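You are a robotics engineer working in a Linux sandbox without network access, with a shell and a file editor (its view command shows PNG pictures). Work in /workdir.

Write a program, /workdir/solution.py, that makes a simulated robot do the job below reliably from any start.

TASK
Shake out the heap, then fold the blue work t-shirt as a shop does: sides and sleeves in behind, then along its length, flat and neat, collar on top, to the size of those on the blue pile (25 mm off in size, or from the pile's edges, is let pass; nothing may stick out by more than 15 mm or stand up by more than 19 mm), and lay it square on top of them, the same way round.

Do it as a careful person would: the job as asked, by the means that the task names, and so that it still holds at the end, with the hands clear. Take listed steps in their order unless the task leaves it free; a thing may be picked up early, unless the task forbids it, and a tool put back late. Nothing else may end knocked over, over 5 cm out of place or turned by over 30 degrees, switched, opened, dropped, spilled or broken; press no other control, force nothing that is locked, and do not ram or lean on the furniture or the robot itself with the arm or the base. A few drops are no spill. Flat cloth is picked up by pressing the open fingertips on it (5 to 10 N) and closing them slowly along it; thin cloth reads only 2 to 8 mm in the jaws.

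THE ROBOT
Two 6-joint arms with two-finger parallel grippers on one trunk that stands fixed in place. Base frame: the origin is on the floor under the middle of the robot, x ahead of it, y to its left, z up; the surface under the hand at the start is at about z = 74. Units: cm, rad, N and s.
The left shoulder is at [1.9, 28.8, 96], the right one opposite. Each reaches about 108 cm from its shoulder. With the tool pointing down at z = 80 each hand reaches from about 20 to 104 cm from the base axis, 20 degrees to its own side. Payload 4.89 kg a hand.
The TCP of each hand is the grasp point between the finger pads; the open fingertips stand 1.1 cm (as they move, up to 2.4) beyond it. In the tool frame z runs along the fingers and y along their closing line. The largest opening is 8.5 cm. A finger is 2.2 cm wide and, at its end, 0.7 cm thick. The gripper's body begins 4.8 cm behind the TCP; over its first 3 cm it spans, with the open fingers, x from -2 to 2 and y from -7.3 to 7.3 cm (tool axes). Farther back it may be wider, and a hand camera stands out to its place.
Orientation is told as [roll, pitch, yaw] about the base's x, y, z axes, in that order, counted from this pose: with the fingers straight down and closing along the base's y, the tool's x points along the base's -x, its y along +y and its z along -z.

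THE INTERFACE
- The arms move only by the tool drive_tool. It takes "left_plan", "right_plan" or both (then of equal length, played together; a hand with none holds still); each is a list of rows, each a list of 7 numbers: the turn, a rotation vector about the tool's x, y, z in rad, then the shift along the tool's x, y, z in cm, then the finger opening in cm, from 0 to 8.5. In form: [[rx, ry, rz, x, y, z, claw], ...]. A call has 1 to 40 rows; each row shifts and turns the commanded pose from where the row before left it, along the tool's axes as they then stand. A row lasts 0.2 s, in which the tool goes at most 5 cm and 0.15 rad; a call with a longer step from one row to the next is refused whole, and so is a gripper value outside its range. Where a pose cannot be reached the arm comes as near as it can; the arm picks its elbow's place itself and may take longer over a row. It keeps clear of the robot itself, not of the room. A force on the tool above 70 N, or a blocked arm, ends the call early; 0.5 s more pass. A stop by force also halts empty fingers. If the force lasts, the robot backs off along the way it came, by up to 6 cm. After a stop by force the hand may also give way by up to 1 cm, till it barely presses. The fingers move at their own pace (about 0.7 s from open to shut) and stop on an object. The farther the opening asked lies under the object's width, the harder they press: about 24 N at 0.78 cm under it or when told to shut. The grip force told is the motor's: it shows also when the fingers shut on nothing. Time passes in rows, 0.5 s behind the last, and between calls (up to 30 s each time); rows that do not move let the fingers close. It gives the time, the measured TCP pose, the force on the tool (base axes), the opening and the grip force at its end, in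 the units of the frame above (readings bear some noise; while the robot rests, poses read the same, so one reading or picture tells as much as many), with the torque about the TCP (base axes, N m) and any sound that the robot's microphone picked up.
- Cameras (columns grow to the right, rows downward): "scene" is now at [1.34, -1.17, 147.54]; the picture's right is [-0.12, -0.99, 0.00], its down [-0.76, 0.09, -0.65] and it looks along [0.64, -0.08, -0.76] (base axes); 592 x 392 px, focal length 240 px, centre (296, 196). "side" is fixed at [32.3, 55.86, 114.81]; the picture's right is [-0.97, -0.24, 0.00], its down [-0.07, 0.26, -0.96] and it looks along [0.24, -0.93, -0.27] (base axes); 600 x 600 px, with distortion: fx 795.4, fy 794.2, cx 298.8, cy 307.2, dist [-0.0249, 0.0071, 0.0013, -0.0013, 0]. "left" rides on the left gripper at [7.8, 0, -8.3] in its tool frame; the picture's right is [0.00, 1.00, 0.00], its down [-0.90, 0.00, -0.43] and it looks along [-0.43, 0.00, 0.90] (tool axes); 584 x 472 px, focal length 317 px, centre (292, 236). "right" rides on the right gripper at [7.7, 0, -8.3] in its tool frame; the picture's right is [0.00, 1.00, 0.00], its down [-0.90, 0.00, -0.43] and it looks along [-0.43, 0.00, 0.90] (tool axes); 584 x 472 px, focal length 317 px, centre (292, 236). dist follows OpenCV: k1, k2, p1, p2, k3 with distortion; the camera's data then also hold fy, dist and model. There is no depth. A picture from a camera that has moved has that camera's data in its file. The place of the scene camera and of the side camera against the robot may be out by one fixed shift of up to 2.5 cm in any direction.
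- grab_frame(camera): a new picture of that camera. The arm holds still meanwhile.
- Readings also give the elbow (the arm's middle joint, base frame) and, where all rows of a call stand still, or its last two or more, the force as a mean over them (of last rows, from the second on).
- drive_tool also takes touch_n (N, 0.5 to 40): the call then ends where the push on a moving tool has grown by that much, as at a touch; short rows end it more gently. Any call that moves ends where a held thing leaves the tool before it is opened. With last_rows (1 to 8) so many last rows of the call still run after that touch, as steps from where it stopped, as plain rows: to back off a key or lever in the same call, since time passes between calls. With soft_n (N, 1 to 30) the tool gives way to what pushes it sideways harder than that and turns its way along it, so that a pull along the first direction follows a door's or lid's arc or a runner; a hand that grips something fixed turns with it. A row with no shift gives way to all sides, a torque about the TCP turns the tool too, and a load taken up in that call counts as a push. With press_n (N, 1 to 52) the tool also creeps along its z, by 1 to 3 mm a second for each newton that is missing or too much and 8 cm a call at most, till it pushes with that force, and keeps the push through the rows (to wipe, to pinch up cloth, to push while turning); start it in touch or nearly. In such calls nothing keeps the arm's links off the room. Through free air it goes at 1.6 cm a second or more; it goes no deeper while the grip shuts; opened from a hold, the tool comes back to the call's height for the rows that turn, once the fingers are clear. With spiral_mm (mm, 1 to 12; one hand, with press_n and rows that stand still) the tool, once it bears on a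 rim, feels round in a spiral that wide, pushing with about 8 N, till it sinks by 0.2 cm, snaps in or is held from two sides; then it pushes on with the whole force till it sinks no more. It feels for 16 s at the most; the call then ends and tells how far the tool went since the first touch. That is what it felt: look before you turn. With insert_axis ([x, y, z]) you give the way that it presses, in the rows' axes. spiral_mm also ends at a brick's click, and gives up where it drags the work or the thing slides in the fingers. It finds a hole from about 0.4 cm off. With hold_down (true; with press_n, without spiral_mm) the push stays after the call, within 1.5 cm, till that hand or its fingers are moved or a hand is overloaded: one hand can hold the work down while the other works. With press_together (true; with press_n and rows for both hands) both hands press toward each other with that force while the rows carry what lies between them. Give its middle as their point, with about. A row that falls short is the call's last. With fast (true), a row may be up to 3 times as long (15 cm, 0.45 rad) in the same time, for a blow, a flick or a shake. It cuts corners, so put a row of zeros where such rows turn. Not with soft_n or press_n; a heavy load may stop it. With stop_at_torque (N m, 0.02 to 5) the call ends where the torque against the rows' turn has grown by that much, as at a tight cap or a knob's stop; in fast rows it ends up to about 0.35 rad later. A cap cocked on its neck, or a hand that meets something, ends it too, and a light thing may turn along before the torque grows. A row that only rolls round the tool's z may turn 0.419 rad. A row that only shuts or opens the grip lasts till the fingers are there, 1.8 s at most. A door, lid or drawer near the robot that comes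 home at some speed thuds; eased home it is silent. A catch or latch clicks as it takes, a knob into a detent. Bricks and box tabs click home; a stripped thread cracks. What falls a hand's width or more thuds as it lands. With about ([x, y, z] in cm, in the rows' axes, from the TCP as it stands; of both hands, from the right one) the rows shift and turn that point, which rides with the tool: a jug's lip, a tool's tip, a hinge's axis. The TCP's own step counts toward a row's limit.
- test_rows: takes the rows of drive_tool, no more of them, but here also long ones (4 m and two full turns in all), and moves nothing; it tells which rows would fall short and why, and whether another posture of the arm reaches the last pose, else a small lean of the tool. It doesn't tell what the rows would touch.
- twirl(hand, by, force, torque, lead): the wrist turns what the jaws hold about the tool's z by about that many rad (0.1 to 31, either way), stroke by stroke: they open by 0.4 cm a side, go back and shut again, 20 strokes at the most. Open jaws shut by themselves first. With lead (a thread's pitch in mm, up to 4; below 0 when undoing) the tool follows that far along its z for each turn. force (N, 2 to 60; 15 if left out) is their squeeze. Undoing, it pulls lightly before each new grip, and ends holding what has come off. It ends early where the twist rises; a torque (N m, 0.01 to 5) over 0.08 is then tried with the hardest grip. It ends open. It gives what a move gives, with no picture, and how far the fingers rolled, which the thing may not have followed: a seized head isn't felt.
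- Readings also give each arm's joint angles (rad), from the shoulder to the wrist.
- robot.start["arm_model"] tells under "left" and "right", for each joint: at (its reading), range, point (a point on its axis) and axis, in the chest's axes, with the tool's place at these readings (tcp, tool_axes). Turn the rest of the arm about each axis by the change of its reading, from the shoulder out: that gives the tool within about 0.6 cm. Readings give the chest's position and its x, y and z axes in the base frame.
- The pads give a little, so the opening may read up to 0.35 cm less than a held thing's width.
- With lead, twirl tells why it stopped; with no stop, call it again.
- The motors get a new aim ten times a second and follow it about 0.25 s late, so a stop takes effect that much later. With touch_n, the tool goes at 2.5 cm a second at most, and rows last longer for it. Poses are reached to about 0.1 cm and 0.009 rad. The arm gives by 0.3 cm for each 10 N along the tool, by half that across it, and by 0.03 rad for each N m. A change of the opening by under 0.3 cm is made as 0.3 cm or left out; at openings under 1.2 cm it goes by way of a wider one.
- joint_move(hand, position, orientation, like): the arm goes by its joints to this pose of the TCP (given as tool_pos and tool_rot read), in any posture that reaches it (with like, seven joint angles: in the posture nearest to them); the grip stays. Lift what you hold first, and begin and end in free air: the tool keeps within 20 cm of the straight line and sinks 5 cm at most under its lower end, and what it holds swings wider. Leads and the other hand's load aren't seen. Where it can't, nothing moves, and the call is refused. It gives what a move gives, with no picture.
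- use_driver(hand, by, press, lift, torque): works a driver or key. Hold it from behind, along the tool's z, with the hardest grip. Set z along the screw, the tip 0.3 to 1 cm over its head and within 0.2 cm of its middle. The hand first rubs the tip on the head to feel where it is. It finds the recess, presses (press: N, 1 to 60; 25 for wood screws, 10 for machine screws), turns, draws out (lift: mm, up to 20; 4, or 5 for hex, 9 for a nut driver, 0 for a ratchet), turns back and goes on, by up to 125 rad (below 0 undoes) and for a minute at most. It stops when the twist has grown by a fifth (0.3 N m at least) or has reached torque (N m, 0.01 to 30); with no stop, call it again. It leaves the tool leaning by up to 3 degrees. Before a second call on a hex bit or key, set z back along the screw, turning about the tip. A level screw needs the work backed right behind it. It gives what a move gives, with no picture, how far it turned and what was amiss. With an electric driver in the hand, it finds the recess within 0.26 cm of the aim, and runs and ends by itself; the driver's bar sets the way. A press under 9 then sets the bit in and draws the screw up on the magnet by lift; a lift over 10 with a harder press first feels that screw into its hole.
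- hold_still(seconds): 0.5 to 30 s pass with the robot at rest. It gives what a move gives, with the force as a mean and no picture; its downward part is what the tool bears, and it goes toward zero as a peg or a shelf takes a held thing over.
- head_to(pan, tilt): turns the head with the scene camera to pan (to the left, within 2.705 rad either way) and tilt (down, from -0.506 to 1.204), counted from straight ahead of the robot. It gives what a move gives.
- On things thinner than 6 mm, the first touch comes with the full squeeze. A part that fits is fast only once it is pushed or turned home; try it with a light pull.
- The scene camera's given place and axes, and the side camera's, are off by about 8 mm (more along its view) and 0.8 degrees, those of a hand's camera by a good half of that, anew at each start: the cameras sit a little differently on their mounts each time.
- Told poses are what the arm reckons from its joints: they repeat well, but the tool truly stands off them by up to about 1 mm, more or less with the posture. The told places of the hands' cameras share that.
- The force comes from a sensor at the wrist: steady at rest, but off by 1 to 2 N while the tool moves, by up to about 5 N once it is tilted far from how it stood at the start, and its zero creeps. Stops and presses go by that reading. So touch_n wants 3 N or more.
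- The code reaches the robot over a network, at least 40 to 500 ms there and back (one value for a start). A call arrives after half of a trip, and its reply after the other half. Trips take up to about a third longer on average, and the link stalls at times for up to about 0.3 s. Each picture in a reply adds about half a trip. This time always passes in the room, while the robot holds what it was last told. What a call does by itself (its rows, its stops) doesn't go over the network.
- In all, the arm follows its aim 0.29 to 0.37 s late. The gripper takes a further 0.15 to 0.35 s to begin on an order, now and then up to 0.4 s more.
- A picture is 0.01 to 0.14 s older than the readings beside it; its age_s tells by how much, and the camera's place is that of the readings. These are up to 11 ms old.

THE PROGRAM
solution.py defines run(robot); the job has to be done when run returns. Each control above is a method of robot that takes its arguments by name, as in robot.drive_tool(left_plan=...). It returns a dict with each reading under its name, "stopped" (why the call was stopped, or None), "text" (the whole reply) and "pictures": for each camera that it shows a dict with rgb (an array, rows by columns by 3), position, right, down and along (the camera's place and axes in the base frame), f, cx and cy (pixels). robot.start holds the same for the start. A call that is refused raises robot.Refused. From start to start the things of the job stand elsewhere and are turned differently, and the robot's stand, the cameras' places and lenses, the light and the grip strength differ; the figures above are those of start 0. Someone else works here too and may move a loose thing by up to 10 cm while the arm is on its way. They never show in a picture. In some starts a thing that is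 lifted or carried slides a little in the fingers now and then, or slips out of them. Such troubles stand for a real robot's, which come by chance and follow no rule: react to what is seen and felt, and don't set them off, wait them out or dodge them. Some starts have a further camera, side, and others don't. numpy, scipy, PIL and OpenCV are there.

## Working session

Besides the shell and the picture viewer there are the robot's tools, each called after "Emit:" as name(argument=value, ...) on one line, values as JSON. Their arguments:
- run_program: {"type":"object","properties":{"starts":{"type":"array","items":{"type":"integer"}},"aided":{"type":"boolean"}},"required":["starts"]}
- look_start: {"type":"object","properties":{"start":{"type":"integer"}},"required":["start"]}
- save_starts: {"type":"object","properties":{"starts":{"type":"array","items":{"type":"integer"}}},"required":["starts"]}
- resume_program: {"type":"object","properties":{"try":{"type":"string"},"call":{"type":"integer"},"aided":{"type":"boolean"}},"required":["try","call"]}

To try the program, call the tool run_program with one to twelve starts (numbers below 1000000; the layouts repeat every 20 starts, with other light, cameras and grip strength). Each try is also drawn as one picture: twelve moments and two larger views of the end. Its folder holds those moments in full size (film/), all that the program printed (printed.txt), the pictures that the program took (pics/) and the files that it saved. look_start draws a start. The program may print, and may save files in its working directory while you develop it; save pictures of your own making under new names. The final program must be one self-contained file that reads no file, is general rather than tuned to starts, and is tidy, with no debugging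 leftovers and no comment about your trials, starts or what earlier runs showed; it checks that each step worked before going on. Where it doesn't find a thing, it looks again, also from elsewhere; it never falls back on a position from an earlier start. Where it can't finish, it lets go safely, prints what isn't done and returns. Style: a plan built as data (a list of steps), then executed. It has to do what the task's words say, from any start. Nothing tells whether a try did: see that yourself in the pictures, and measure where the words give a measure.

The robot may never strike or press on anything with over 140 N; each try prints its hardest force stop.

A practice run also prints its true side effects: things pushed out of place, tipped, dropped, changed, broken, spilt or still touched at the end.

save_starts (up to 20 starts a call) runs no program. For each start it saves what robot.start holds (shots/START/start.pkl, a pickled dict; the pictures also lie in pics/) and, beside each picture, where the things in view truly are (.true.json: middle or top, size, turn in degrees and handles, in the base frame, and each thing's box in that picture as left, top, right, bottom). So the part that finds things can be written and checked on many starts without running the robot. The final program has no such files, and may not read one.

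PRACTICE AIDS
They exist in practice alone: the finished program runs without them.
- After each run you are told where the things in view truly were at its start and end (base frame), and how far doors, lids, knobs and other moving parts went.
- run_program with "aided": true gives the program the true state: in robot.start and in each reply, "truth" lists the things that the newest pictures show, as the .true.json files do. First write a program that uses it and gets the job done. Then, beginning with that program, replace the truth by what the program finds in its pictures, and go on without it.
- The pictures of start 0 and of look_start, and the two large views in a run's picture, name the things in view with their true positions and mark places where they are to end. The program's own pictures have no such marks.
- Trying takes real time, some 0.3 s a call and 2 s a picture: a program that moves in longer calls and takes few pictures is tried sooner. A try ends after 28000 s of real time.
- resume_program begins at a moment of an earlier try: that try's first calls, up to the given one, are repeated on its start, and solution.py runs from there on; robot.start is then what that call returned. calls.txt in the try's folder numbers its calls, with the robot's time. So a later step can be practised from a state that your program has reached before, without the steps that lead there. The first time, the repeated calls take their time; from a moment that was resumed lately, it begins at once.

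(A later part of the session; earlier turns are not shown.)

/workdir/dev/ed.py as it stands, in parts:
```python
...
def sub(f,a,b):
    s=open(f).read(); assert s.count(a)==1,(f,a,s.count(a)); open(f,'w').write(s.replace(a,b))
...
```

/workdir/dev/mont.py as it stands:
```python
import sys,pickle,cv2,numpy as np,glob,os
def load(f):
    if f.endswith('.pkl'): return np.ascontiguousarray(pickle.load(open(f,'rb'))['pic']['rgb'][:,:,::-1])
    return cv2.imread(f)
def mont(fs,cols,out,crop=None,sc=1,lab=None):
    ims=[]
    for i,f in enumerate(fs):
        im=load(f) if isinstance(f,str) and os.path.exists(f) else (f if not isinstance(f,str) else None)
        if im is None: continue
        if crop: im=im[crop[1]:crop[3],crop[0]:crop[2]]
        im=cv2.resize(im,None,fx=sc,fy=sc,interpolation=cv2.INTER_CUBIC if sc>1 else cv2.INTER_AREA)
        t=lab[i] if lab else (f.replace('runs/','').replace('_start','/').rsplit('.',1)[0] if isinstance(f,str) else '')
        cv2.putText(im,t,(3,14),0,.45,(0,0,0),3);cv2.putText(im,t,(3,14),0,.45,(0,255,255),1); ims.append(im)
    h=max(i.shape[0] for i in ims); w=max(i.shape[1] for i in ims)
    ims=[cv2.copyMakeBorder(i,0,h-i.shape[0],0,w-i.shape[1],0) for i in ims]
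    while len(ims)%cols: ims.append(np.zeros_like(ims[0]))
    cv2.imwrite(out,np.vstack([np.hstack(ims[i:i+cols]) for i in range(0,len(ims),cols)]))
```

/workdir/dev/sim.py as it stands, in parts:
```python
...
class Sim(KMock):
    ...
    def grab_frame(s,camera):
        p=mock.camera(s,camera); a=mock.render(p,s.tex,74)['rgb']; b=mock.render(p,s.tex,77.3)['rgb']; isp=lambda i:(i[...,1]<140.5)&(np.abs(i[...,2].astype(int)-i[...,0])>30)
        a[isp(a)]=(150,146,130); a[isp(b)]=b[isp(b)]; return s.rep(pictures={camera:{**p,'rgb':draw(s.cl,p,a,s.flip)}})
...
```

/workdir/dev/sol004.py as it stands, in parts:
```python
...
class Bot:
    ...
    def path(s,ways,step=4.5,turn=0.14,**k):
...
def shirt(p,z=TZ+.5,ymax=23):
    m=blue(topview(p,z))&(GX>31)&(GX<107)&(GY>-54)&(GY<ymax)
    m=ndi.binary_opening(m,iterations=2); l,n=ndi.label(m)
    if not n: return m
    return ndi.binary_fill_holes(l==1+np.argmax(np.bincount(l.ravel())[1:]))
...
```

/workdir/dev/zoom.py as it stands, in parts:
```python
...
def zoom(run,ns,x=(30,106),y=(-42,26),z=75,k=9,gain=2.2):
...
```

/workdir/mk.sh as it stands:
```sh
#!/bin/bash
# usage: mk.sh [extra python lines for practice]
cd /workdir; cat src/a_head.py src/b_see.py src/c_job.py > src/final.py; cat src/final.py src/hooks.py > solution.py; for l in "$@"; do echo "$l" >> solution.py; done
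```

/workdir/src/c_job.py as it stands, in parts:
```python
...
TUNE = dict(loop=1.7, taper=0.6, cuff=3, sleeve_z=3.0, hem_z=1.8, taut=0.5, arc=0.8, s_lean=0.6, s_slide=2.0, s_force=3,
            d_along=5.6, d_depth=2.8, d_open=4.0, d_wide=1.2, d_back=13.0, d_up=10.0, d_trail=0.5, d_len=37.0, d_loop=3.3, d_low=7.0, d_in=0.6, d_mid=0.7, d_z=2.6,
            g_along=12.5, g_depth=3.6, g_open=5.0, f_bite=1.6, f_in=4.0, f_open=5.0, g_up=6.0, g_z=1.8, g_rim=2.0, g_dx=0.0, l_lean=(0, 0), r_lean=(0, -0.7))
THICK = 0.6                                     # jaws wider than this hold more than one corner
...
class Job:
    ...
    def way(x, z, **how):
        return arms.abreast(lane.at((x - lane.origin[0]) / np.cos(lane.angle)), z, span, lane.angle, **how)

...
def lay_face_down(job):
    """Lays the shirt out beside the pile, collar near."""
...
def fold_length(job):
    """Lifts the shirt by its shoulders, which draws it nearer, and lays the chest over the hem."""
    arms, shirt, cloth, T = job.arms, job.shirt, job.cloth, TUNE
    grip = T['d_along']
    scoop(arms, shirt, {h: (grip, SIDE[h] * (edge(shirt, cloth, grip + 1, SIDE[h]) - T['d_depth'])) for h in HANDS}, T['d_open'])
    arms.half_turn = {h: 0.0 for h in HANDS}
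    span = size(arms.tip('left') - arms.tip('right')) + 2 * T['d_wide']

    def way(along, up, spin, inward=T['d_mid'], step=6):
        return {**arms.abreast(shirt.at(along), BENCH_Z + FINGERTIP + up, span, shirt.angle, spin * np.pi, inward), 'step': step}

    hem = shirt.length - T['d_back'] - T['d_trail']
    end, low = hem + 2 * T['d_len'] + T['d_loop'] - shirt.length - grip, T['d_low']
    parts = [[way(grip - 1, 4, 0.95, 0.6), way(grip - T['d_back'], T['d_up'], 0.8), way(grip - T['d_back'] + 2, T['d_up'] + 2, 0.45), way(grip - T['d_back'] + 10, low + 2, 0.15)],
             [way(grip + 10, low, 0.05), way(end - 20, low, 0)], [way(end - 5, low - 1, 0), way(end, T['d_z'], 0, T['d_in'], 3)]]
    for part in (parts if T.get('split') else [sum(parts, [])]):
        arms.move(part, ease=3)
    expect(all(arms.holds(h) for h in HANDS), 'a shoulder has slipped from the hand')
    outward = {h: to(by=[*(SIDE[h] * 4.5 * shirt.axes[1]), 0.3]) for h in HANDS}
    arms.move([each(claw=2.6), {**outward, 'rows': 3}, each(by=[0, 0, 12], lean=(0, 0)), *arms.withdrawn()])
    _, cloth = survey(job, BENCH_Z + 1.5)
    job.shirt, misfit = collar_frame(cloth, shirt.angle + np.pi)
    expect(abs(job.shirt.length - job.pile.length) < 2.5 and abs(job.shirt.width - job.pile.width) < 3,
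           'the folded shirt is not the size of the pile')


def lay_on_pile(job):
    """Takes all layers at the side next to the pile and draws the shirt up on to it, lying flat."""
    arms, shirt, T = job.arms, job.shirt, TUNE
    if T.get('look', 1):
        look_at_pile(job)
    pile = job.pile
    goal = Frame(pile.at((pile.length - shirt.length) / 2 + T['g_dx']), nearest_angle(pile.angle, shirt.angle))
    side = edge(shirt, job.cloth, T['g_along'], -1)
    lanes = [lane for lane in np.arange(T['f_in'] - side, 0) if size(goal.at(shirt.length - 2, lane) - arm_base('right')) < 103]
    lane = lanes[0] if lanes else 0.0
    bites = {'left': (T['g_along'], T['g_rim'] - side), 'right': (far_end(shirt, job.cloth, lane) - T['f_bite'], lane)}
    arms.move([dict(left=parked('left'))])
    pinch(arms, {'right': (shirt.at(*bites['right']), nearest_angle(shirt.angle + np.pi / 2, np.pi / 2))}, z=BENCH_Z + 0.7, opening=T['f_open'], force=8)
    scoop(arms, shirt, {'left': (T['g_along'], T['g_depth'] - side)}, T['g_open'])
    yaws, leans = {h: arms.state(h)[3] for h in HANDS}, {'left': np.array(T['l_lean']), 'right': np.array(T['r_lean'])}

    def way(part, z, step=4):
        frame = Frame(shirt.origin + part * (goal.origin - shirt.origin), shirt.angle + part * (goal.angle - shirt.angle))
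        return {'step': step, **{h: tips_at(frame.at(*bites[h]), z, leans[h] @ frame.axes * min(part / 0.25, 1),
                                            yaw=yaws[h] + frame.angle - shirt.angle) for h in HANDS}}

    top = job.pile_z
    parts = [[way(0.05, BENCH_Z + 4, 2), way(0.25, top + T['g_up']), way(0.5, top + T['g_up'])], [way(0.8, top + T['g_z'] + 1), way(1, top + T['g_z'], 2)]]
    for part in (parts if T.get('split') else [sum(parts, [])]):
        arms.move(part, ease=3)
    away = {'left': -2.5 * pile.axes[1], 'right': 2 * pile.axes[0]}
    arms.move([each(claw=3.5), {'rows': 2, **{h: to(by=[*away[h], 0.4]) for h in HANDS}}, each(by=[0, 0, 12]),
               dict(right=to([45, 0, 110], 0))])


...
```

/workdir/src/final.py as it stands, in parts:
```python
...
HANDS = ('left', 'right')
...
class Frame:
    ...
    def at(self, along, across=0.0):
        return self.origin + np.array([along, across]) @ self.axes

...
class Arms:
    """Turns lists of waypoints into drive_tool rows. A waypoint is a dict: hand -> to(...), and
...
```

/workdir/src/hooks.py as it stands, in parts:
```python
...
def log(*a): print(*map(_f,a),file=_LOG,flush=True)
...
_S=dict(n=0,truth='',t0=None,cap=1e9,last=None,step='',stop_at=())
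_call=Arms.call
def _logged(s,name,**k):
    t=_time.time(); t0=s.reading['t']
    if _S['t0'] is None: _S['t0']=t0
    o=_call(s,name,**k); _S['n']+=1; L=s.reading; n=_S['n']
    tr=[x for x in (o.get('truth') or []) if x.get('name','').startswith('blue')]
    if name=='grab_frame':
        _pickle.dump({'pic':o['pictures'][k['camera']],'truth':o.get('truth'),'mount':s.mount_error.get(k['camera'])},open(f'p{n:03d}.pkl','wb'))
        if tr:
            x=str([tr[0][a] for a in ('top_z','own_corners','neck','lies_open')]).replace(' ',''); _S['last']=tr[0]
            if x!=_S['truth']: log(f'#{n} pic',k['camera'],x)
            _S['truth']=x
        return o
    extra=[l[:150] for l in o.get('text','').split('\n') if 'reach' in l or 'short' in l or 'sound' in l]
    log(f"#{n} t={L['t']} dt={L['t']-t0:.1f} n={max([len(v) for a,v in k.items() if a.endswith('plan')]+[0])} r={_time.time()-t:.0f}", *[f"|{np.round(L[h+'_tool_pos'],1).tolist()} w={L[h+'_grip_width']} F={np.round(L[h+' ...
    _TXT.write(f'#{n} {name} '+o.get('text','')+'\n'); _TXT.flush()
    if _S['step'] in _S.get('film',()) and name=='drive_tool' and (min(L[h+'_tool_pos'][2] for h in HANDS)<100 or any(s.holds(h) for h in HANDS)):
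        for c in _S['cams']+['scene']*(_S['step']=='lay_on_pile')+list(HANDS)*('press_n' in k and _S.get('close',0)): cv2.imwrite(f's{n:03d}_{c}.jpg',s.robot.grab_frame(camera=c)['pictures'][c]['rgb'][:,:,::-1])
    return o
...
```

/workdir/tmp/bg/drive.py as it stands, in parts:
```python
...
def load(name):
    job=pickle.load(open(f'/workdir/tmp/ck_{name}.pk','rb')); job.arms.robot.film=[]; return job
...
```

```bash
cd /workdir; python - <<'E'
import pickle,glob,json
for n in (12,16,31):
    d=pickle.load(open(f'runs/018_start4/p{n:03d}.pkl','rb'))
    for x in d['truth']: print(n,x)
print([x for x in json.load(open(glob.glob('shots/4/pics/*scene.true.json')[0])) if 'folded' in str(x)] if glob.glob('shots/4/pics/*scene.true.json') else glob.glob('shots/4/*'))
E
for k in 0 1 2 3 4 5 6 7 8 9 10 11; do echo "== $k"; grep -n -E "VARIANT|STEP|SETBACK|pic left" runs/014_start$k/log.txt | awk '/fold_sides/{f=1} f||/VARIANT/' | cut -c1-170 | head -14; done
```

```text
12 {'name': 'blue work t-shirt', 'centre': [76.6, -6.2, 75.4], 'corners': [[94.0, -17.9, 76.5], [92.9, 7.5, 76.4], [60.1, 7.3, 75.6], [62.1, -21.6, 75.3]], 'top_z': 78.2, 'own_corners': [[89.7, -1.8, 74.6], [91.2, -9.6, 75.5], [75.8, -13.6, 75.5], [75.5, -1.0, 74.9]], 'lies_open': 0.29, 'neck': [94.4, -6.5, 74.6]}
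16 {'name': 'blue work t-shirt', 'centre': [76.6, -6.2, 75.4], 'corners': [[94.0, -17.9, 76.5], [92.9, 7.5, 76.4], [60.1, 7.3, 75.6], [62.1, -21.6, 75.3]], 'top_z': 78.2, 'own_corners': [[89.7, -1.8, 74.6], [91.2, -9.6, 75.5], [75.8, -13.6, 75.5], [75.5, -1.0, 74.9]], 'lies_open': 0.29, 'neck': [94.4, -6.5, 74.6]}
16 {'name': 'folded work t-shirt', 'centre': [60.8, 44.2, 76.9], 'size': [28.6, 37.2, 2.0], 'yaw': -73.0, 'tilt': 0, 'foot_top_z': [76.0, 77.9]}
16 {'name': 'folded work t-shirt', 'centre': [60.7, 43.9, 74.9], 'size': [28.6, 37.2, 2.0], 'yaw': -77.0, 'tilt': 0, 'foot_top_z': [73.6, 76.2]}
31 {'name': 'blue work t-shirt', 'centre': [58.8, 44.5, 78.5], 'corners': [[78.6, 37.0, 76.7], [69.6, 62.6, 79.9], [39.7, 52.8, 79.9], [48.7, 26.6, 75.9]], 'top_z': 82.3, 'own_corners': [[70.7, 53.4, 78.6], [74.1, 44.8, 79.0], [60.1, 36.6, 78.2], [57.3, 49.3, 78.7]], 'lies_open': 0.28, 'neck': [76.0, 49.4, 78.1]}
31 {'name': 'folded work t-shirt', 'centre': [58.2, 50.7, 74.9], 'size': [28.6, 37.2, 2.0], 'yaw': -75.0, 'tilt': 0, 'foot_top_z': [73.6, 76.2]}
[]
== 0
1:VARIANT {'inset': 5.0, 't_along': 7.4}
== 1
1:VARIANT {'inset': 5.0, 't_along': 6.4}
114:STEP fold_sides F(32.8,-8.2,3.3deg,67.6x0.0)
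126:#109 pic left [78.3,[[101.3,1.7,76.2],[102.2,-26.9,74.3],[45.6,-32.9,74.4],[46.2,-6.8,75.7]],[34.8,-7.9,74.2],0.73]
139:#121 pic left [78.4,[[101.6,1.1,76.1],[102.0,-10.3,75.3],[45.4,-12.7,75.6],[46.1,-6.7,75.6]],[35.0,-8.8,74.2],0.54]
143:STEP fold_length F(33.2,-7.8,2.8deg,69.0x27.7)
150:#129 pic left [80.0,[[37.6,-1.7,74.6],[37.5,-15.6,76.7],[46.7,-12.8,75.2],[47.3,-6.5,75.1]],[36.3,-8.9,74.2],0.28]
156:STEP lay_on_pile F(34.7,-7.7,3.3deg,34.8x28.8)
169:#145 pic left [84.0,[[56.9,67.2,78.8],[74.8,51.1,81.6],[65.8,45.2,79.4],[56.7,53.7,78.4]],[67.4,51.5,82.6],0.24]
178:#158 pic left [84.0,[[56.9,67.2,78.8],[74.8,51.1,81.6],[65.8,45.1,79.3],[56.6,53.7,78.4]],[67.4,51.5,82.5],0.24]
182:#162 pic left [84.0,[[56.9,67.2,78.8],[74.8,51.1,81.6],[65.7,45.1,79.4],[56.6,53.7,78.4]],[67.4,51.5,82.5],0.24]
186:#166 pic left [84.0,[[56.9,67.2,78.8],[74.8,51.1,81.6],[65.7,45.2,79.3],[56.6,53.7,78.4]],[67.4,51.5,82.5],0.24]
== 2
1:VARIANT {'inset': 5.0, 't_along': 7.0, 't_inset': 3.2, 't_open': 5}
== 3
1:VARIANT {'inset': 3.0, 'yaw0': 0, 'yaw1': 3.14, 'lean1': (0, 0.55), 'end_z': 2.0, 'stroke': (0, 2), 't_along': 6.4}
100:STEP fold_sides F(32.0,-8.5,4.2deg,68.7x0.0)
112:#97 pic left [77.6,[[101.1,3.4,77.1],[101.4,-27.2,74.2],[45.2,-30.8,75.1],[48.1,-8.0,76.9]],[34.4,-8.3,74.4],0.75]
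125:#109 pic left [79.8,[[101.2,2.4,77.1],[100.2,-10.0,75.6],[44.3,-9.9,75.5],[48.4,-8.1,76.8]],[34.8,-8.7,74.4],0.56]
129:STEP fold_length F(32.8,-8.5,4.2deg,69.0x28.9)
136:#117 pic left [79.1,[[36.6,6.6,75.4],[41.3,-22.5,75.0],[45.0,-10.2,75.3],[48.9,-8.2,76.7]],[35.4,-8.4,74.2],0.31]
140:SETBACK fold_length the folded shirt is not the size of the pile
143:STEP lay_on_pile F(33.5,-7.5,2.2deg,35.5x32.3)
156:#133 pic left [82.2,[[80.0,53.1,76.7],[66.3,26.7,80.3],[59.0,43.8,78.4],[58.8,54.4,78.8]],[73.9,40.9,79.5],0.3]
165:#146 pic left [82.1,[[80.2,53.0,76.2],[66.2,26.6,80.3],[58.9,43.8,78.4],[58.7,54.4,78.8]],[73.8,40.7,79.5],0.3]
169:#150 pic left [82.1,[[80.2,53.0,76.2],[66.1,26.6,80.4],[58.9,43.8,78.4],[58.7,54.4,78.8]],[73.8,40.7,79.5],0.3]
173:#154 pic left [82.1,[[80.2,53.0,76.2],[66.1,26.6,80.4],[58.9,43.8,78.4],[58.6,54.4,78.8]],[73.8,40.7,79.5],0.3]
== 4
1:VARIANT {'inset': 4.4, 'bite': 1.1, 'yaw0': 0, 'yaw1': 0, 'lean1': (0.5, 0), 'end_z': 1.6, 'stroke': (3, 0), 't_along': 6.4}
114:STEP fold_sides F(33.2,-9.3,3.9deg,68.9x0.0)
126:#109 pic left [78.3,[[100.6,1.0,75.7],[103.8,-27.6,74.7],[47.3,-32.5,74.4],[44.5,-4.0,75.6]],[35.5,-9.1,74.2],0.74]
139:#121 pic left [78.4,[[101.2,-0.1,75.6],[102.5,-10.1,76.4],[46.8,-14.4,76.1],[44.8,-4.4,75.7]],[35.8,-9.4,74.2],0.55]
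143:STEP fold_length F(33.9,-8.9,3.4deg,68.7x28.4)
150:#129 pic left [78.6,[[39.5,-3.1,76.6],[33.4,-13.8,74.3],[46.8,-14.2,75.0],[45.5,-4.5,75.5]],[36.1,-9.2,74.2],0.27]
156:STEP lay_on_pile F(34.2,-8.0,0.9deg,33.3x28.3)
169:#145 pic left [83.6,[[71.7,52.5,80.9],[77.4,44.2,78.1],[68.0,39.4,79.5],[64.2,50.5,80.2]],[69.3,48.6,80.0],0.25]
184:#166 pic left [83.6,[[71.7,52.5,80.9],[77.5,44.2,78.1],[68.0,39.4,79.5],[64.2,50.5,80.2]],[69.3,48.6,80.0],0.25]
== 5
1:VARIANT {'inset': 5.8, 't_along': 6.4}
== 6
1:VARIANT {'inset': 3.0, 'yaw0': 0, 'yaw1': 3.14, 'lean1': (0, 0.55), 'end_z': 2.0, 'stroke': (0, 2), 't_along': 7.4}
139:STEP fold_sides F(36.9,-2.3,11.4deg,64.7x0.0)
147:SETBACK fold_sides stopped in row 6 (left hand): the force on the tool passed its limit at 70 N (the readings are from after the stop); the commanded pose is now the 
== 7
1:VARIANT {'inset': 4.4, 'bite': 1.1, 'yaw0': 0, 'yaw1': 0, 'lean1': (0.5, 0), 'end_z': 1.6, 'stroke': (3, 0), 't_along': 7.0, 't_inset': 3.2, 't_open': 5}
99:STEP fold_sides F(34.6,-9.2,3.2deg,68.1x0.0)
111:#97 pic left [77.9,[[102.9,1.5,75.9],[103.0,-27.3,75.6],[48.2,-32.3,75.6],[48.5,-7.3,75.8]],[36.1,-8.8,74.2],0.74]
124:#109 pic left [79.3,[[103.2,0.4,75.9],[102.4,-12.3,77.2],[47.1,-10.1,76.5],[48.7,-7.3,75.5]],[36.2,-8.8,74.2],0.56]
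128:STEP fold_length F(34.7,-8.8,2.2deg,68.2x29.2)
135:#117 pic left [79.1,[[38.0,-2.5,77.2],[37.8,-14.7,77.4],[47.3,-8.8,74.9],[48.8,-7.2,75.1]],[36.3,-8.8,74.2],0.28]
141:STEP lay_on_pile F(34.7,-8.1,0.7deg,32.9x29.8)
154:#133 pic left [84.8,[[65.9,51.1,80.5],[70.3,46.9,78.7],[45.7,49.5,79.8],[52.8,53.0,83.0]],[56.1,47.4,81.9],0.23]
163:#146 pic left [84.8,[[65.9,51.1,80.5],[70.3,46.9,78.7],[45.7,49.5,79.8],[52.8,52.9,83.0]],[56.1,47.4,81.9],0.23]
167:#150 pic left [84.8,[[65.9,51.1,80.5],[70.3,46.9,78.7],[45.6,49.5,79.8],[52.8,53.0,83.0]],[56.1,47.4,81.9],0.23]
171:#154 pic left [83.7,[[65.9,51.1,80.5],[70.3,46.9,78.7],[45.6,49.6,79.8],[52.3,53.5,82.8]],[55.2,47.4,81.6],0.24]
== 8
1:VARIANT {'inset': 4.2, 't_along': 7.4}
== 9
1:VARIANT {'inset': 5.8, 't_along': 7.0, 't_inset': 3.2, 't_open': 5}
== 10
1:VARIANT {'inset': 3.0, 'yaw0': 0, 'yaw1': 3.14, 'lean1': (0, 0.55), 'end_z': 2.0, 'stroke': (0, 2), 't_along': 7.0, 't_inset': 3.2, 't_open': 5}
== 11
1:VARIANT {'inset': 4.4, 'bite': 1.1, 'yaw0': 0, 'yaw1': 0, 'lean1': (0.5, 0), 'end_z': 1.6, 'stroke': (3, 0), 't_along': 7.4}
100:STEP fold_sides F(35.2,-12.1,7.3deg,66.3x0.0)
112:#97 pic left [77.5,[[102.6,1.4,75.4],[103.5,-23.9,75.9],[49.3,-34.3,75.2],[47.4,-6.9,75.2]],[36.4,-10.6,74.2],0.73]
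125:#109 pic left [78.3,[[102.7,0.4,75.4],[101.8,-9.4,75.5],[46.8,-12.2,77.0],[47.4,-6.9,75.2]],[36.4,-10.7,74.2],0.57]
129:STEP fold_length F(35.1,-12.0,6.8deg,68.9x29.4)
133:SETBACK fold_length a pinch has caught no cloth
```

```bash
cd /workdir; python - <<'E'
import sys; sys.path.insert(0,'dev')
from zoom import *; from mont import *
R='runs/018_start4/'
ims=[zoom('018_start4',(2,4),x=(30,80),y=(-32,18),z=75.5,k=11.6)[:580,:580],zoom('018_start4',(12,14),x=(52,102),y=(-30,20),z=76,k=11.6)[:580,:580],load(R+'p016.pkl'),load(R+'p031.pkl')]
mont(ims,2,'tmp/a.png')
E
```

```text
(no output)
```

View /workdir/tmp/a.png

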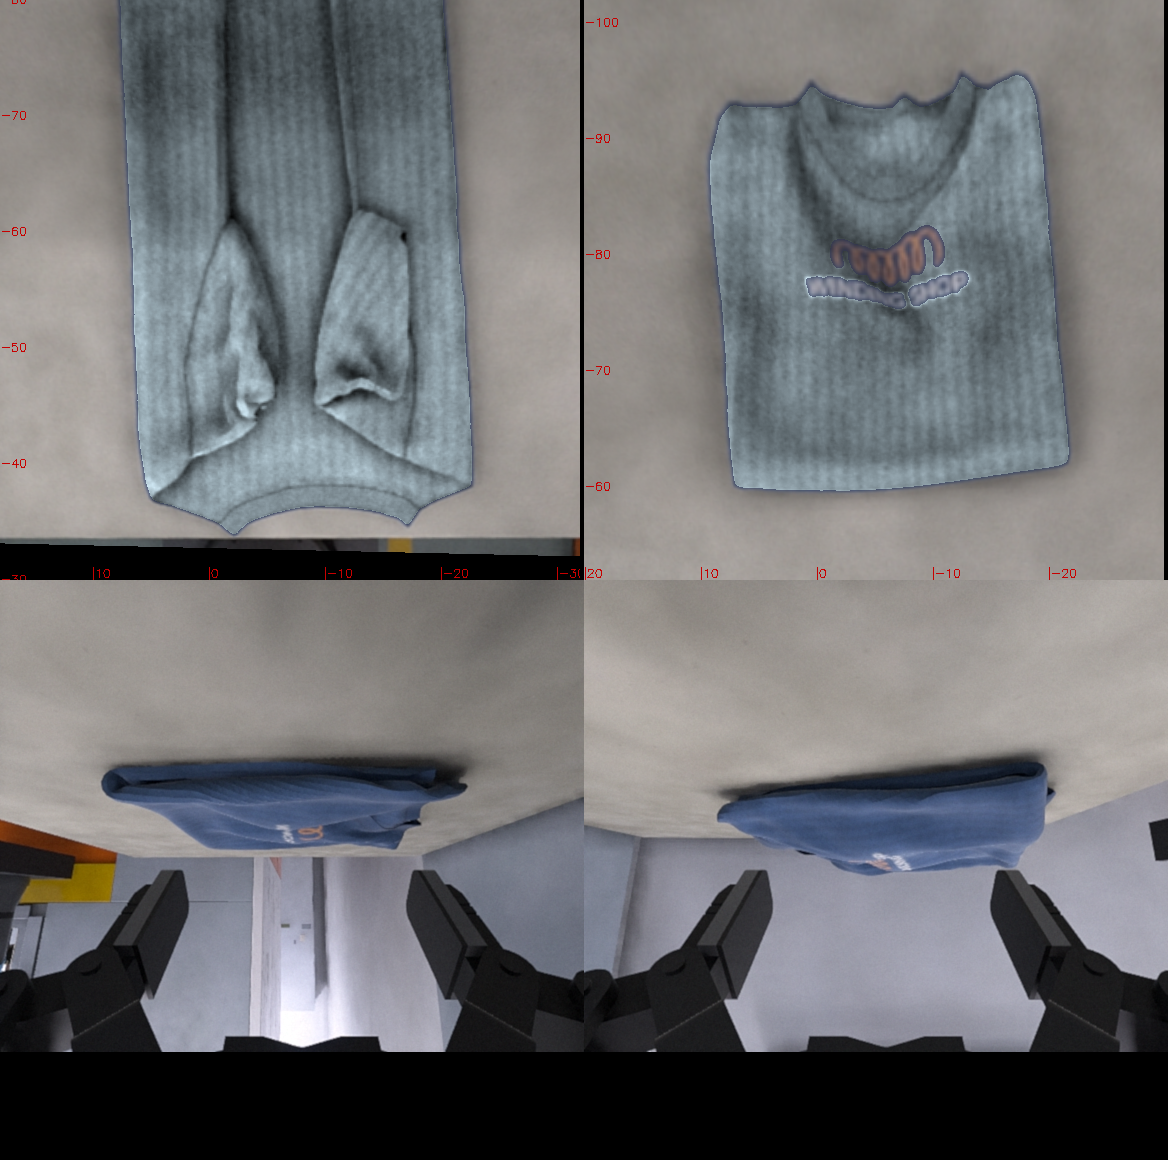

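```bash
cd /workdir; sed -n 100,143p runs/014_start4/log.txt | cut -c1-200; ls runs/014_start4/*.jpg | tr '\n' ' '; python - <<'E'
import sys; sys.path.insert(0,'dev')
from zoom import *; from mont import *
ims=[]
for r,ns in (('014_start1',(109,121)),('014_start3',(97,109)),('014_start4',(109,121)),('014_start7',(97,109)),('014_start11',(97,109))):
    for n in ns: ims.append(zoom(r,(n,n+2),x=(31,71),y=(-36,12),z=75.5,k=8))
mont(ims,4,'tmp/a.png')
E
```

```text
#89 t=206.8 dt=7.3 n=8 r=124 |[85.2,0.2,76.6] w=0.45 F=[-1,-1,7] |[40.2,0.3,76.6] w=0.33 F=[2,2,7] 
#90 t=211.6 dt=4.8 n=14 r=92 |[45.8,18.7,149.8] w=0.35 F=[1,-1,-1] |[46.2,-22.6,149.7] w=0.28 F=[0,2,-1] 
#91 t=214.1 dt=2.5 n=21 r=34 |[45.8,22.0,149.8] w=0.35 F=[0,-4,0] |[46.2,-25.9,149.7] w=0.28 F=[0,4,0] stopped in row 5 (right hand): the force on the tool changed by as much as was asked; the 
#92 t=217.4 dt=3.3 n=12 r=39 |[46.0,21.3,150.0] w=0.35 F=[1,-2,0] |[46.1,-25.4,150.0] w=0.28 F=[0,3,-1] 
#93 pic scene [149.6,[[46.6,19.2,147.9],[46.2,-24.8,149.6],[51.2,-26.5,94.9],[42.8,20.5,93.2]],[46.6,-3.7,83.5],0.08]
  hangs 63.75
  hang (63.75,True) 46.66 print False
STEP lay_face_down None
#94 t=225.8 dt=8.4 n=26 r=112 |[95.2,19.2,89.5] w=4.47 F=[0,0,0] |[100.8,-27.0,89.6] w=4.47 F=[0,1,0] 
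#95 t=230.1 dt=4.3 n=12 r=10 |[37.8,45.8,131.9] w=3.95 F=[0,0,-1] |[38.0,-38.1,132.0] w=3.95 F=[0,0,0] 
#96 t=232.4 dt=2.3 n=6 r=7 |[58.4,-9.0,116.0] w=8.53 F=[0,0,-1] |[38.0,-38.0,132.1] w=3.95 F=[0,0,0] 
#97 pic left [76.5,[[99.3,17.6,75.2],[103.5,-28.5,74.5],[47.3,-32.5,74.4],[43.5,13.2,75.7]],[35.2,-9.5,74.2],0.91]
#98 t=234.0 dt=1.6 n=2 r=3 |[62.7,-9.0,120.2] w=8.53 F=[1,0,0] |[38.0,-38.0,132.0] w=3.95 F=[0,0,0] 
  neck (F(33.2,-9.3,3.1deg,0.0x0.0),0.17)
STEP fold_sides F(33.2,-9.3,3.9deg,68.9x0.0)
#100 t=236.6 dt=2.6 n=6 r=5 |[38.0,45.9,132.0] w=4.0 F=[0,0,0] |[38.1,-38.0,132.0] w=3.95 F=[0,0,-1] 
  pinch (right) (([46.4,17.4],0.07))
#101 t=239.4 dt=2.8 n=10 r=17 |[38.1,46.0,132.1] w=4.0 F=[0,0,0] |[46.1,17.2,76.8] w=3.48 F=[0,1,0] 
#102 t=243.6 dt=4.2 n=8 r=74 |[38.1,46.0,132.1] w=4.0 F=[0,0,0] |[46.2,17.2,76.8] w=0.45 F=[2,1,6] 
#103 t=246.4 dt=2.8 n=8 r=41 |[75.4,27.5,96.1] w=4.0 F=[0,0,0] |[46.6,12.9,79.4] w=0.45 F=[2,3,0] 
  pinch (left) (([98.0,16.6],0.07))
#104 t=249.0 dt=2.6 n=6 r=33 |[98.1,16.6,77.3] w=3.48 F=[0,0,0] |[46.6,12.9,79.3] w=0.45 F=[2,3,0] 
#105 t=252.5 dt=3.5 n=8 r=53 |[98.5,16.6,76.8] w=0.33 F=[1,-1,7] |[46.6,12.9,79.4] w=0.45 F=[2,3,0] 
#106 t=255.3 dt=2.8 n=7 r=45 |[98.8,3.4,77.7] w=0.33 F=[1,0,2] |[47.9,-4.9,78.6] w=0.45 F=[2,3,1] 
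#107 t=260.2 dt=4.9 n=14 r=30 |[38.0,46.3,131.8] w=4.0 F=[0,-1,0] |[38.1,-38.0,131.9] w=4.05 F=[0,0,0] 
#108 t=262.4 dt=2.2 n=6 r=4 |[58.4,-9.0,115.7] w=8.53 F=[0,0,-1] |[38.0,-38.0,132.0] w=4.05 F=[0,0,0] 
#109 pic left [78.3,[[100.6,1.0,75.7],[103.8,-27.6,74.7],[47.3,-32.5,74.4],[44.5,-4.0,75.6]],[35.5,-9.1,74.2],0.74]
#110 t=264.0 dt=1.6 n=2 r=2 |[62.7,-8.9,120.2] w=8.53 F=[1,0,0] |[38.0,-38.0,132.0] w=4.05 F=[0,0,0] 
#112 t=265.4 dt=1.4 n=1 r=2 |[62.8,-8.9,120.2] w=8.53 F=[1,0,0] |[38.0,-37.9,132.0] w=4.05 F=[0,0,-1] 
  pinch (left) (([51.9,-34.6],0.07))
#113 t=267.8 dt=2.4 n=7 r=12 |[52.1,-34.6,76.9] w=3.48 F=[0,0,0] |[38.0,-38.0,132.0] w=4.05 F=[0,0,0] 
#114 t=275.3 dt=7.5 n=8 r=176 |[52.2,-34.5,76.8] w=0.75 F=[1,0,7] |[38.0,-38.0,132.0] w=4.05 F=[0,0,0] 
#115 t=279.2 dt=3.9 n=9 r=58 |[51.4,-29.5,79.2] w=0.4 F=[0,0,0] |[80.3,-40.2,95.8] w=4.05 F=[0,0,0] 
  pinch (right) (([101.5,-26.1],0.07))
#116 t=281.6 dt=2.4 n=6 r=30 |[51.4,-29.5,79.3] w=0.4 F=[0,0,0] |[101.4,-26.1,77.3] w=3.52 F=[0,1,0] 
#117 t=284.9 dt=3.3 n=8 r=42 |[51.4,-29.5,79.3] w=0.4 F=[0,0,0] |[101.8,-26.0,76.7] w=0.35 F=[-2,1,6] 
#118 t=287.6 dt=2.7 n=7 r=36 |[50.3,-11.0,78.6] w=0.4 F=[0,0,0] |[100.7,-13.3,77.8] w=0.35 F=[0,2,1] 
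#119 t=292.5 dt=4.9 n=14 r=36 |[37.7,46.0,132.0] w=4.0 F=[0,-1,0] |[38.1,-37.7,132.2] w=4.05 F=[0,0,0] 
#120 t=294.7 dt=2.2 n=6 r=4 |[58.1,-9.0,115.8] w=8.53 F=[0,0,-1] |[38.1,-38.0,132.0] w=4.05 F=[0,0,0] 
#121 pic left [78.4,[[101.2,-0.1,75.6],[102.5,-10.1,76.4],[46.8,-14.4,76.1],[44.8,-4.4,75.7]],[35.8,-9.4,74.2],0.55]
#122 t=297.2 dt=2.5 n=2 r=3 |[62.9,-9.0,120.1] w=8.53 F=[1,0,0] |[38.0,-38.0,132.0] w=4.05 F=[0,0,0] 
  neck (F(34.0,-9.5,3.4deg,0.0x0.0),0.17)
  collar (F(33.9,-8.9,3.4deg,68.7x28.4),0.17) ((14.3,14.2),(14.5,14.3),(14.4,14.2),(14.1,14.0),(14.2,14.1),(14.1,14.2),(14.0,14.1),(13.9,13.9),(14.0,13.8),(13.7,13.9),(12.9,13.5))
STEP fold_length F(33.9,-8.9,3.4deg,68.7x28.4)
runs/014_start4/h039.jpg runs/014_start4/h047.jpg runs/014_start4/h057.jpg runs/014_start4/h069.jpg runs/014_start4/h081.jpg runs/014_start4/h093.jpg runs/014_start4/s101_side.jpg runs/014_start4/s102_side.jpg runs/014_start4/s103_side.jpg runs/014_start4/s104_side.jpg runs/014_start4/s105_side.jpg runs/014_start4/s106_side.jpg runs/014_start4/s113_side.jpg runs/014_start4/s114_side.jpg runs/014_start4/s115_side.jpg runs/014_start4/s116_side.jpg runs/014_start4/s117_side.jpg runs/014_start4/s118_side.jpg runs/014_start4/s124_side.jpg runs/014_start4/s125_side.jpg runs/014_start4/s126_side.jpg runs/014_start4/s127_side.jpg runs/014_start4/s132_side.jpg runs/014_start4/s139_scene.jpg runs/014_start4/s139_side.jpg runs/014_start4/s140_scene.jpg runs/014_start4/s140_side.jpg runs/014_start4/s141_scene.jpg runs/014_start4/s141_side.jpg runs/014_start4/s142_scene.jpg runs/014_start4/s142_side.jpg runs/014_start4/s143_scene.jpg runs/014_start4/s143_side.jpg runs/014_start4/s152_scene.jpg runs/014_start4/s152_side.jpg runs/014_start4/s154_scene.jpg runs/014_start4/s154_side.jpg runs/014_start4/s155_scene.jpg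 runs/014_start4/s155_side.jpg runs/014_start4/s156_scene.jpg runs/014_start4/s156_side.jpg runs/014_start4/s157_scene.jpg runs/014_start4/s157_side.jpg runs/014_start4/s159_scene.jpg runs/014_start4/s159_side.jpg runs/014_start4/s160_scene.jpg runs/014_start4/s160_side.jpg runs/014_start4/s161_scene.jpg runs/014_start4/s161_side.jpg runs/014_start4/s163_scene.jpg runs/014_start4/s163_side.jpg runs/014_start4/s164_scene.jpg runs/014_start4/s164_side.jpg runs/014_start4/s165_scene.jpg runs/014_start4/s165_side.jpg runs/014_start4/s171_scene.jpg runs/014_start4/s171_side.jpg 
```

View /workdir/tmp/a.png

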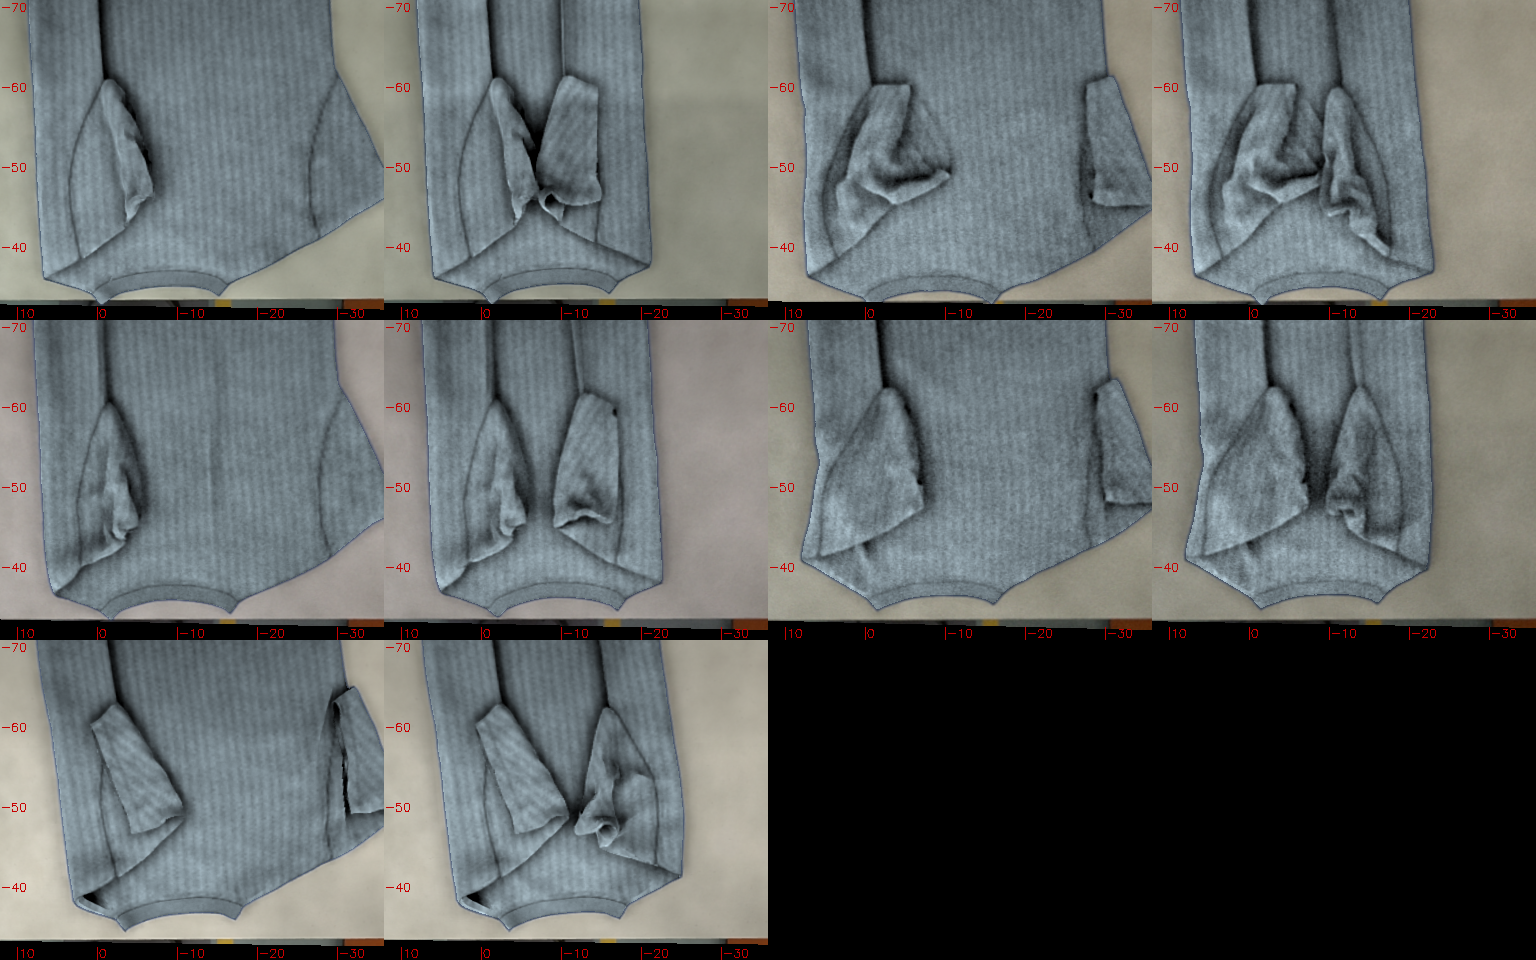

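```bash
cd /workdir; python - <<'E'
import sys,glob,re; sys.path.insert(0,'dev')
from zoom import *; from mont import *
ims=[]
for k in (1,3,4,7,11,6):
    r=f'014_start{k}'
    f=sorted(glob.glob(f'runs/{r}/v*lay_face_down.pkl'))[-1]; n=int(f.split('/')[-1][1:4])
    ims.append(zoom(r,(n-2,n),x=(30,72),y=(-48,30),z=75,k=6.4))
    h=load(sorted(glob.glob(f'runs/{r}/h*.jpg'))[-1]); ims.append(cv2.resize(h,None,fx=.88,fy=.88))
    d=pickle.load(open(f'runs/{r}/p{n:03d}.pkl','rb')); print(k,d['truth'][0]['own_corners'],d['truth'][0]['neck'],d['truth'][0]['top_z'],d['truth'][0]['lies_open'])
mont([np.hstack([a[:265],np.pad(b[:265],((0,max(0,265-len(b))),(0,0),(0,0)))]) for a,b in zip(ims[::2],ims[1::2])],2,'tmp/a.png')
E
```

```text
1 [[100.5, 19.0, 74.7], [101.8, -27.8, 74.3], [45.6, -32.9, 74.5], [44.8, 19.3, 76.2]] [34.5, -8.3, 74.2] 76.6 0.92
3 [[99.7, 20.5, 75.4], [101.3, -27.5, 74.2], [45.1, -30.8, 75.1], [43.7, 24.2, 74.7]] [34.3, -8.5, 74.6] 76.5 0.95
4 [[99.3, 17.6, 75.2], [103.5, -28.5, 74.5], [47.3, -32.5, 74.4], [43.5, 13.2, 75.7]] [35.2, -9.5, 74.2] 76.5 0.91
7 [[102.0, 17.1, 74.9], [102.4, -27.9, 75.6], [48.2, -32.3, 75.6], [47.5, 18.8, 75.8]] [35.8, -9.3, 74.3] 76.6 0.92
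11 [[100.5, 17.9, 75.8], [102.2, -24.9, 75.7], [49.2, -34.3, 75.2], [44.6, 16.2, 74.1]] [36.1, -11.0, 74.3] 76.8 0.89
6 [[99.0, 18.6, 74.2], [102.9, -19.5, 74.2], [45.5, -25.8, 75.0], [46.1, 16.1, 76.4]] [36.3, -4.5, 74.2] 77.6 0.83
```

View /workdir/tmp/a.png

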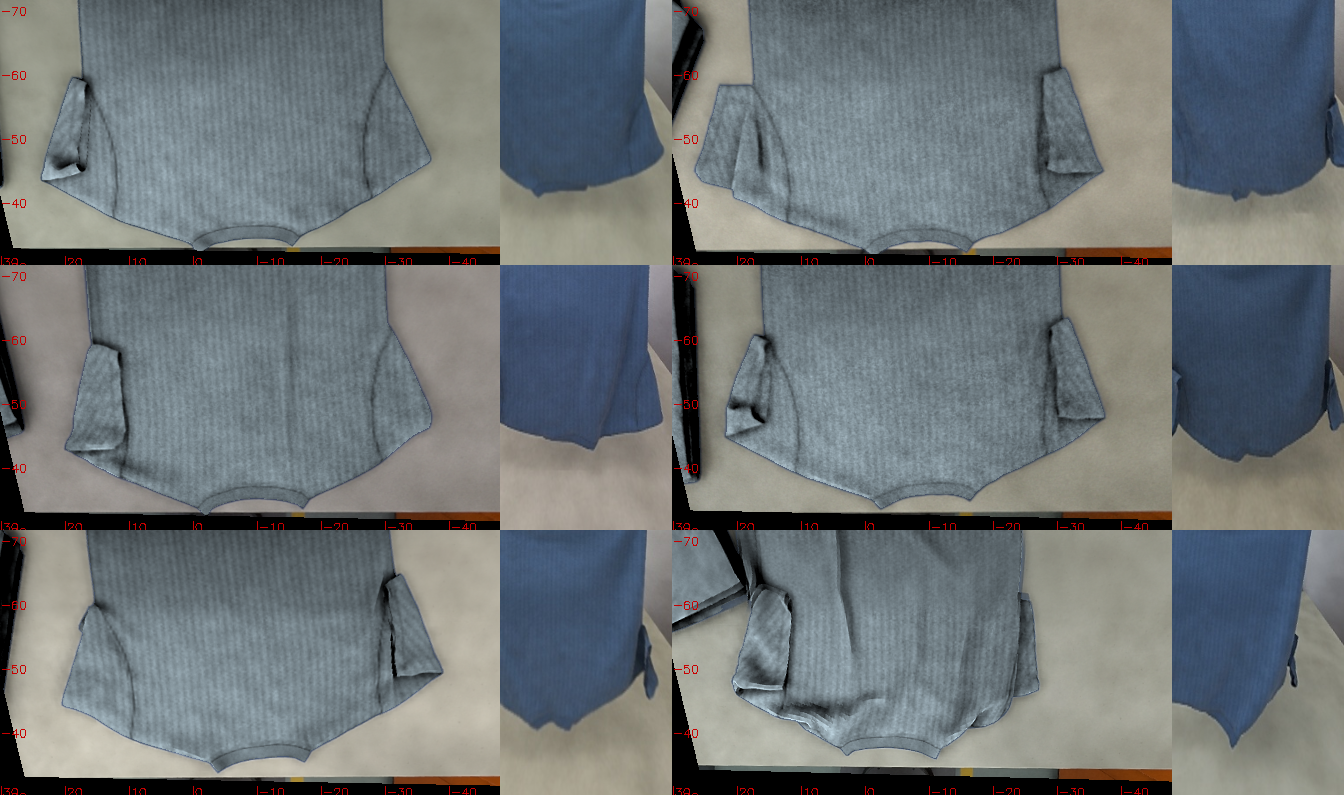

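```bash
cd /workdir; cp src/c_job.py tmp/c_job_018.py; cat dev/ed.py; python - <<'E'
import sys; sys.path.insert(0,'dev')
from ed import *
sub(C,"d_trail=0.5, d_len=37.0, d_loop=3.3,","d_short=6.6,")
sub(C,"""    hem = shirt.length - T['d_back'] - T['d_trail']
    end, low = hem + 2 * T['d_len'] + T['d_loop'] - shirt.length - grip, T['d_low']
""","""    end, low = shirt.length - T['d_short'], T['d_low']
""")
sub(C,"g_up=6.0, g_z=1.8, g_rim=2.0, g_dx=0.0,","g_up=8.0, g_end=4.5, g_z=2.6, g_rim=2.0, g_dx=-0.4, g_dy=0.8,")
sub(C,"pile.at((pile.length - shirt.length) / 2 + T['g_dx'])","pile.at((pile.length - shirt.length) / 2 + T['g_dx'], T['g_dy'])")
sub(C,"""way(0.5, top + T['g_up'])], [way(0.8, top + T['g_z'] + 1), way(1, top + T['g_z'], 2)]]""",
"""way(0.6, top + T['g_up'])], [way(0.75, top + T['g_up'])], [way(0.88, top + (T['g_up'] + T['g_end']) / 2)],
             [way(0.99, top + T['g_end'], 2)], [way(1, top + T['g_z'], 1)]]""")
sub(H,"""cv2.imwrite(f's{n:03d}_{c}.jpg',s.robot.grab_frame(camera=c)['pictures'][c]['rgb'][:,:,::-1])""",
"""
            g=s.robot.grab_frame(camera=c); cv2.imwrite(f's{n:03d}_{c}.jpg',g['pictures'][c]['rgb'][:,:,::-1]); _piles(g)""")
sub(H,"""_call=Arms.call
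""","""_call=Arms.call
def _piles(o):
    x=str([(t['centre'],t['yaw']) for t in (o.get('truth') or []) if t.get('name','').startswith('folded')]).replace(' ','')
    if x!='[]' and x not in _S.setdefault('piles',set()): log('  true pile',x); _S['piles'].add(x)
""")
sub(H,"""        if tr:
""","""        _piles(o)
        if tr:
""")
sub(H,"for c in _S['cams']+['scene']*(_S['step']=='lay_on_pile')+list(HANDS)*('press_n' in k and _S.get('close',0)):","for c in dict.fromkeys(_S['cams']+['scene']*(_S['step']=='lay_on_pile')+list(HANDS)*('press_n' in k and _S.get('close',0))):")
E
./mk.sh "TUNE.update(split=1,look=0)" "_S.update(go_on=['size of'],film=('fold_length','lay_on_pile'),profile=1,stop_at=('fold_length','lay_on_pile'),resume=('fold_length',(78.2,49.2,197.0,36.3,27.3),77.65,[-2.1,3.3,-5.1,-0.1,-0.6,-0.5],0.06))"; python -c "import solution"; cat tmp/k1.py | head -50
```

```text
import re
A,B,C,H='/workdir/src/a_head.py','/workdir/src/b_see.py','/workdir/src/c_job.py','/workdir/src/hooks.py'
def sub(f,a,b):
    s=open(f).read(); assert s.count(a)==1,(f,a,s.count(a)); open(f,'w').write(s.replace(a,b))
def subdef(f,name,new):
    s=open(f).read(); m=re.search(r'^def '+name+r'\(.*?(?=^\S|\Z)',s,re.S|re.M); assert m,name
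    open(f,'w').write(s[:m.start()]+(new.strip('\n')+'\n\n\n' if new.strip() else '')+s[m.end():])
import sys,os; sys.path.insert(0,'/workdir/dev'); sys.path.insert(0,'/workdir/src')
import kmock; from kmock import *
from mock import pile_of
import final as S
def one(n,x0=86,y0=-6,a0=4):
    m=KMock(n,None); m.touch=lambda s:False; job=S.Job(S.Arms(m)); c,a=pile_of(n); F=S.Frame(np.array(c),a); job.pile=S.Frame(F.at(18),a+np.pi,36,27.5); job.pile_z=77.7
    job.shirt=S.Frame(np.array([x0,y0*1.]),np.radians(180+a0),37,28.5); job.cloth=job.shirt.covers(S.GRID)
    job.arms.move([dict(left=S.camera_aim([53,-9,126],.72),right=S.parked('right'))]); print('layout',n)
    try: S.lay_on_pile(job); job.arms.move([{h:S.parked(h) for h in S.HANDS}])
    except S.Setback as e: print(e)
S.TUNE.update(look=0); S.TUNE.update(eval(sys.argv[1]))
for n in eval(sys.argv[2]): one(n)
```

Emit:
resume_program(try="014_start4", call=131, aided=true)

```text
start 4: the program ran to its end; ended at 380 s after 52 calls; force stops 0; side effects: none; picture: runs/019_start4/film.png
truly, at the start (base frame, cm): blue work t-shirt middle [59.4, -6.6, 78.6], its own corners (two of the hem, then the upper outer ends) [[69.2, -10.9, 74.2], [66.0, -9.0, 74.1], [69.0, -2.7, 77.0], [69.0, -4.1, 74.4]], the middle of its top edge [53.6, -4.5, 81.9], 12% lying open
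truly, at the end (base frame, cm): blue work t-shirt middle [59.3, 44.3, 79.2], its own corners (two of the hem, then the upper outer ends) [[69.9, 54.6, 78.9], [74.0, 44.1, 78.8], [61.6, 36.8, 79.3], [59.0, 49.1, 78.6]], the middle of its top edge [76.5, 49.5, 78.1], 30% lying open
The shirt lies folded on the pile.
```

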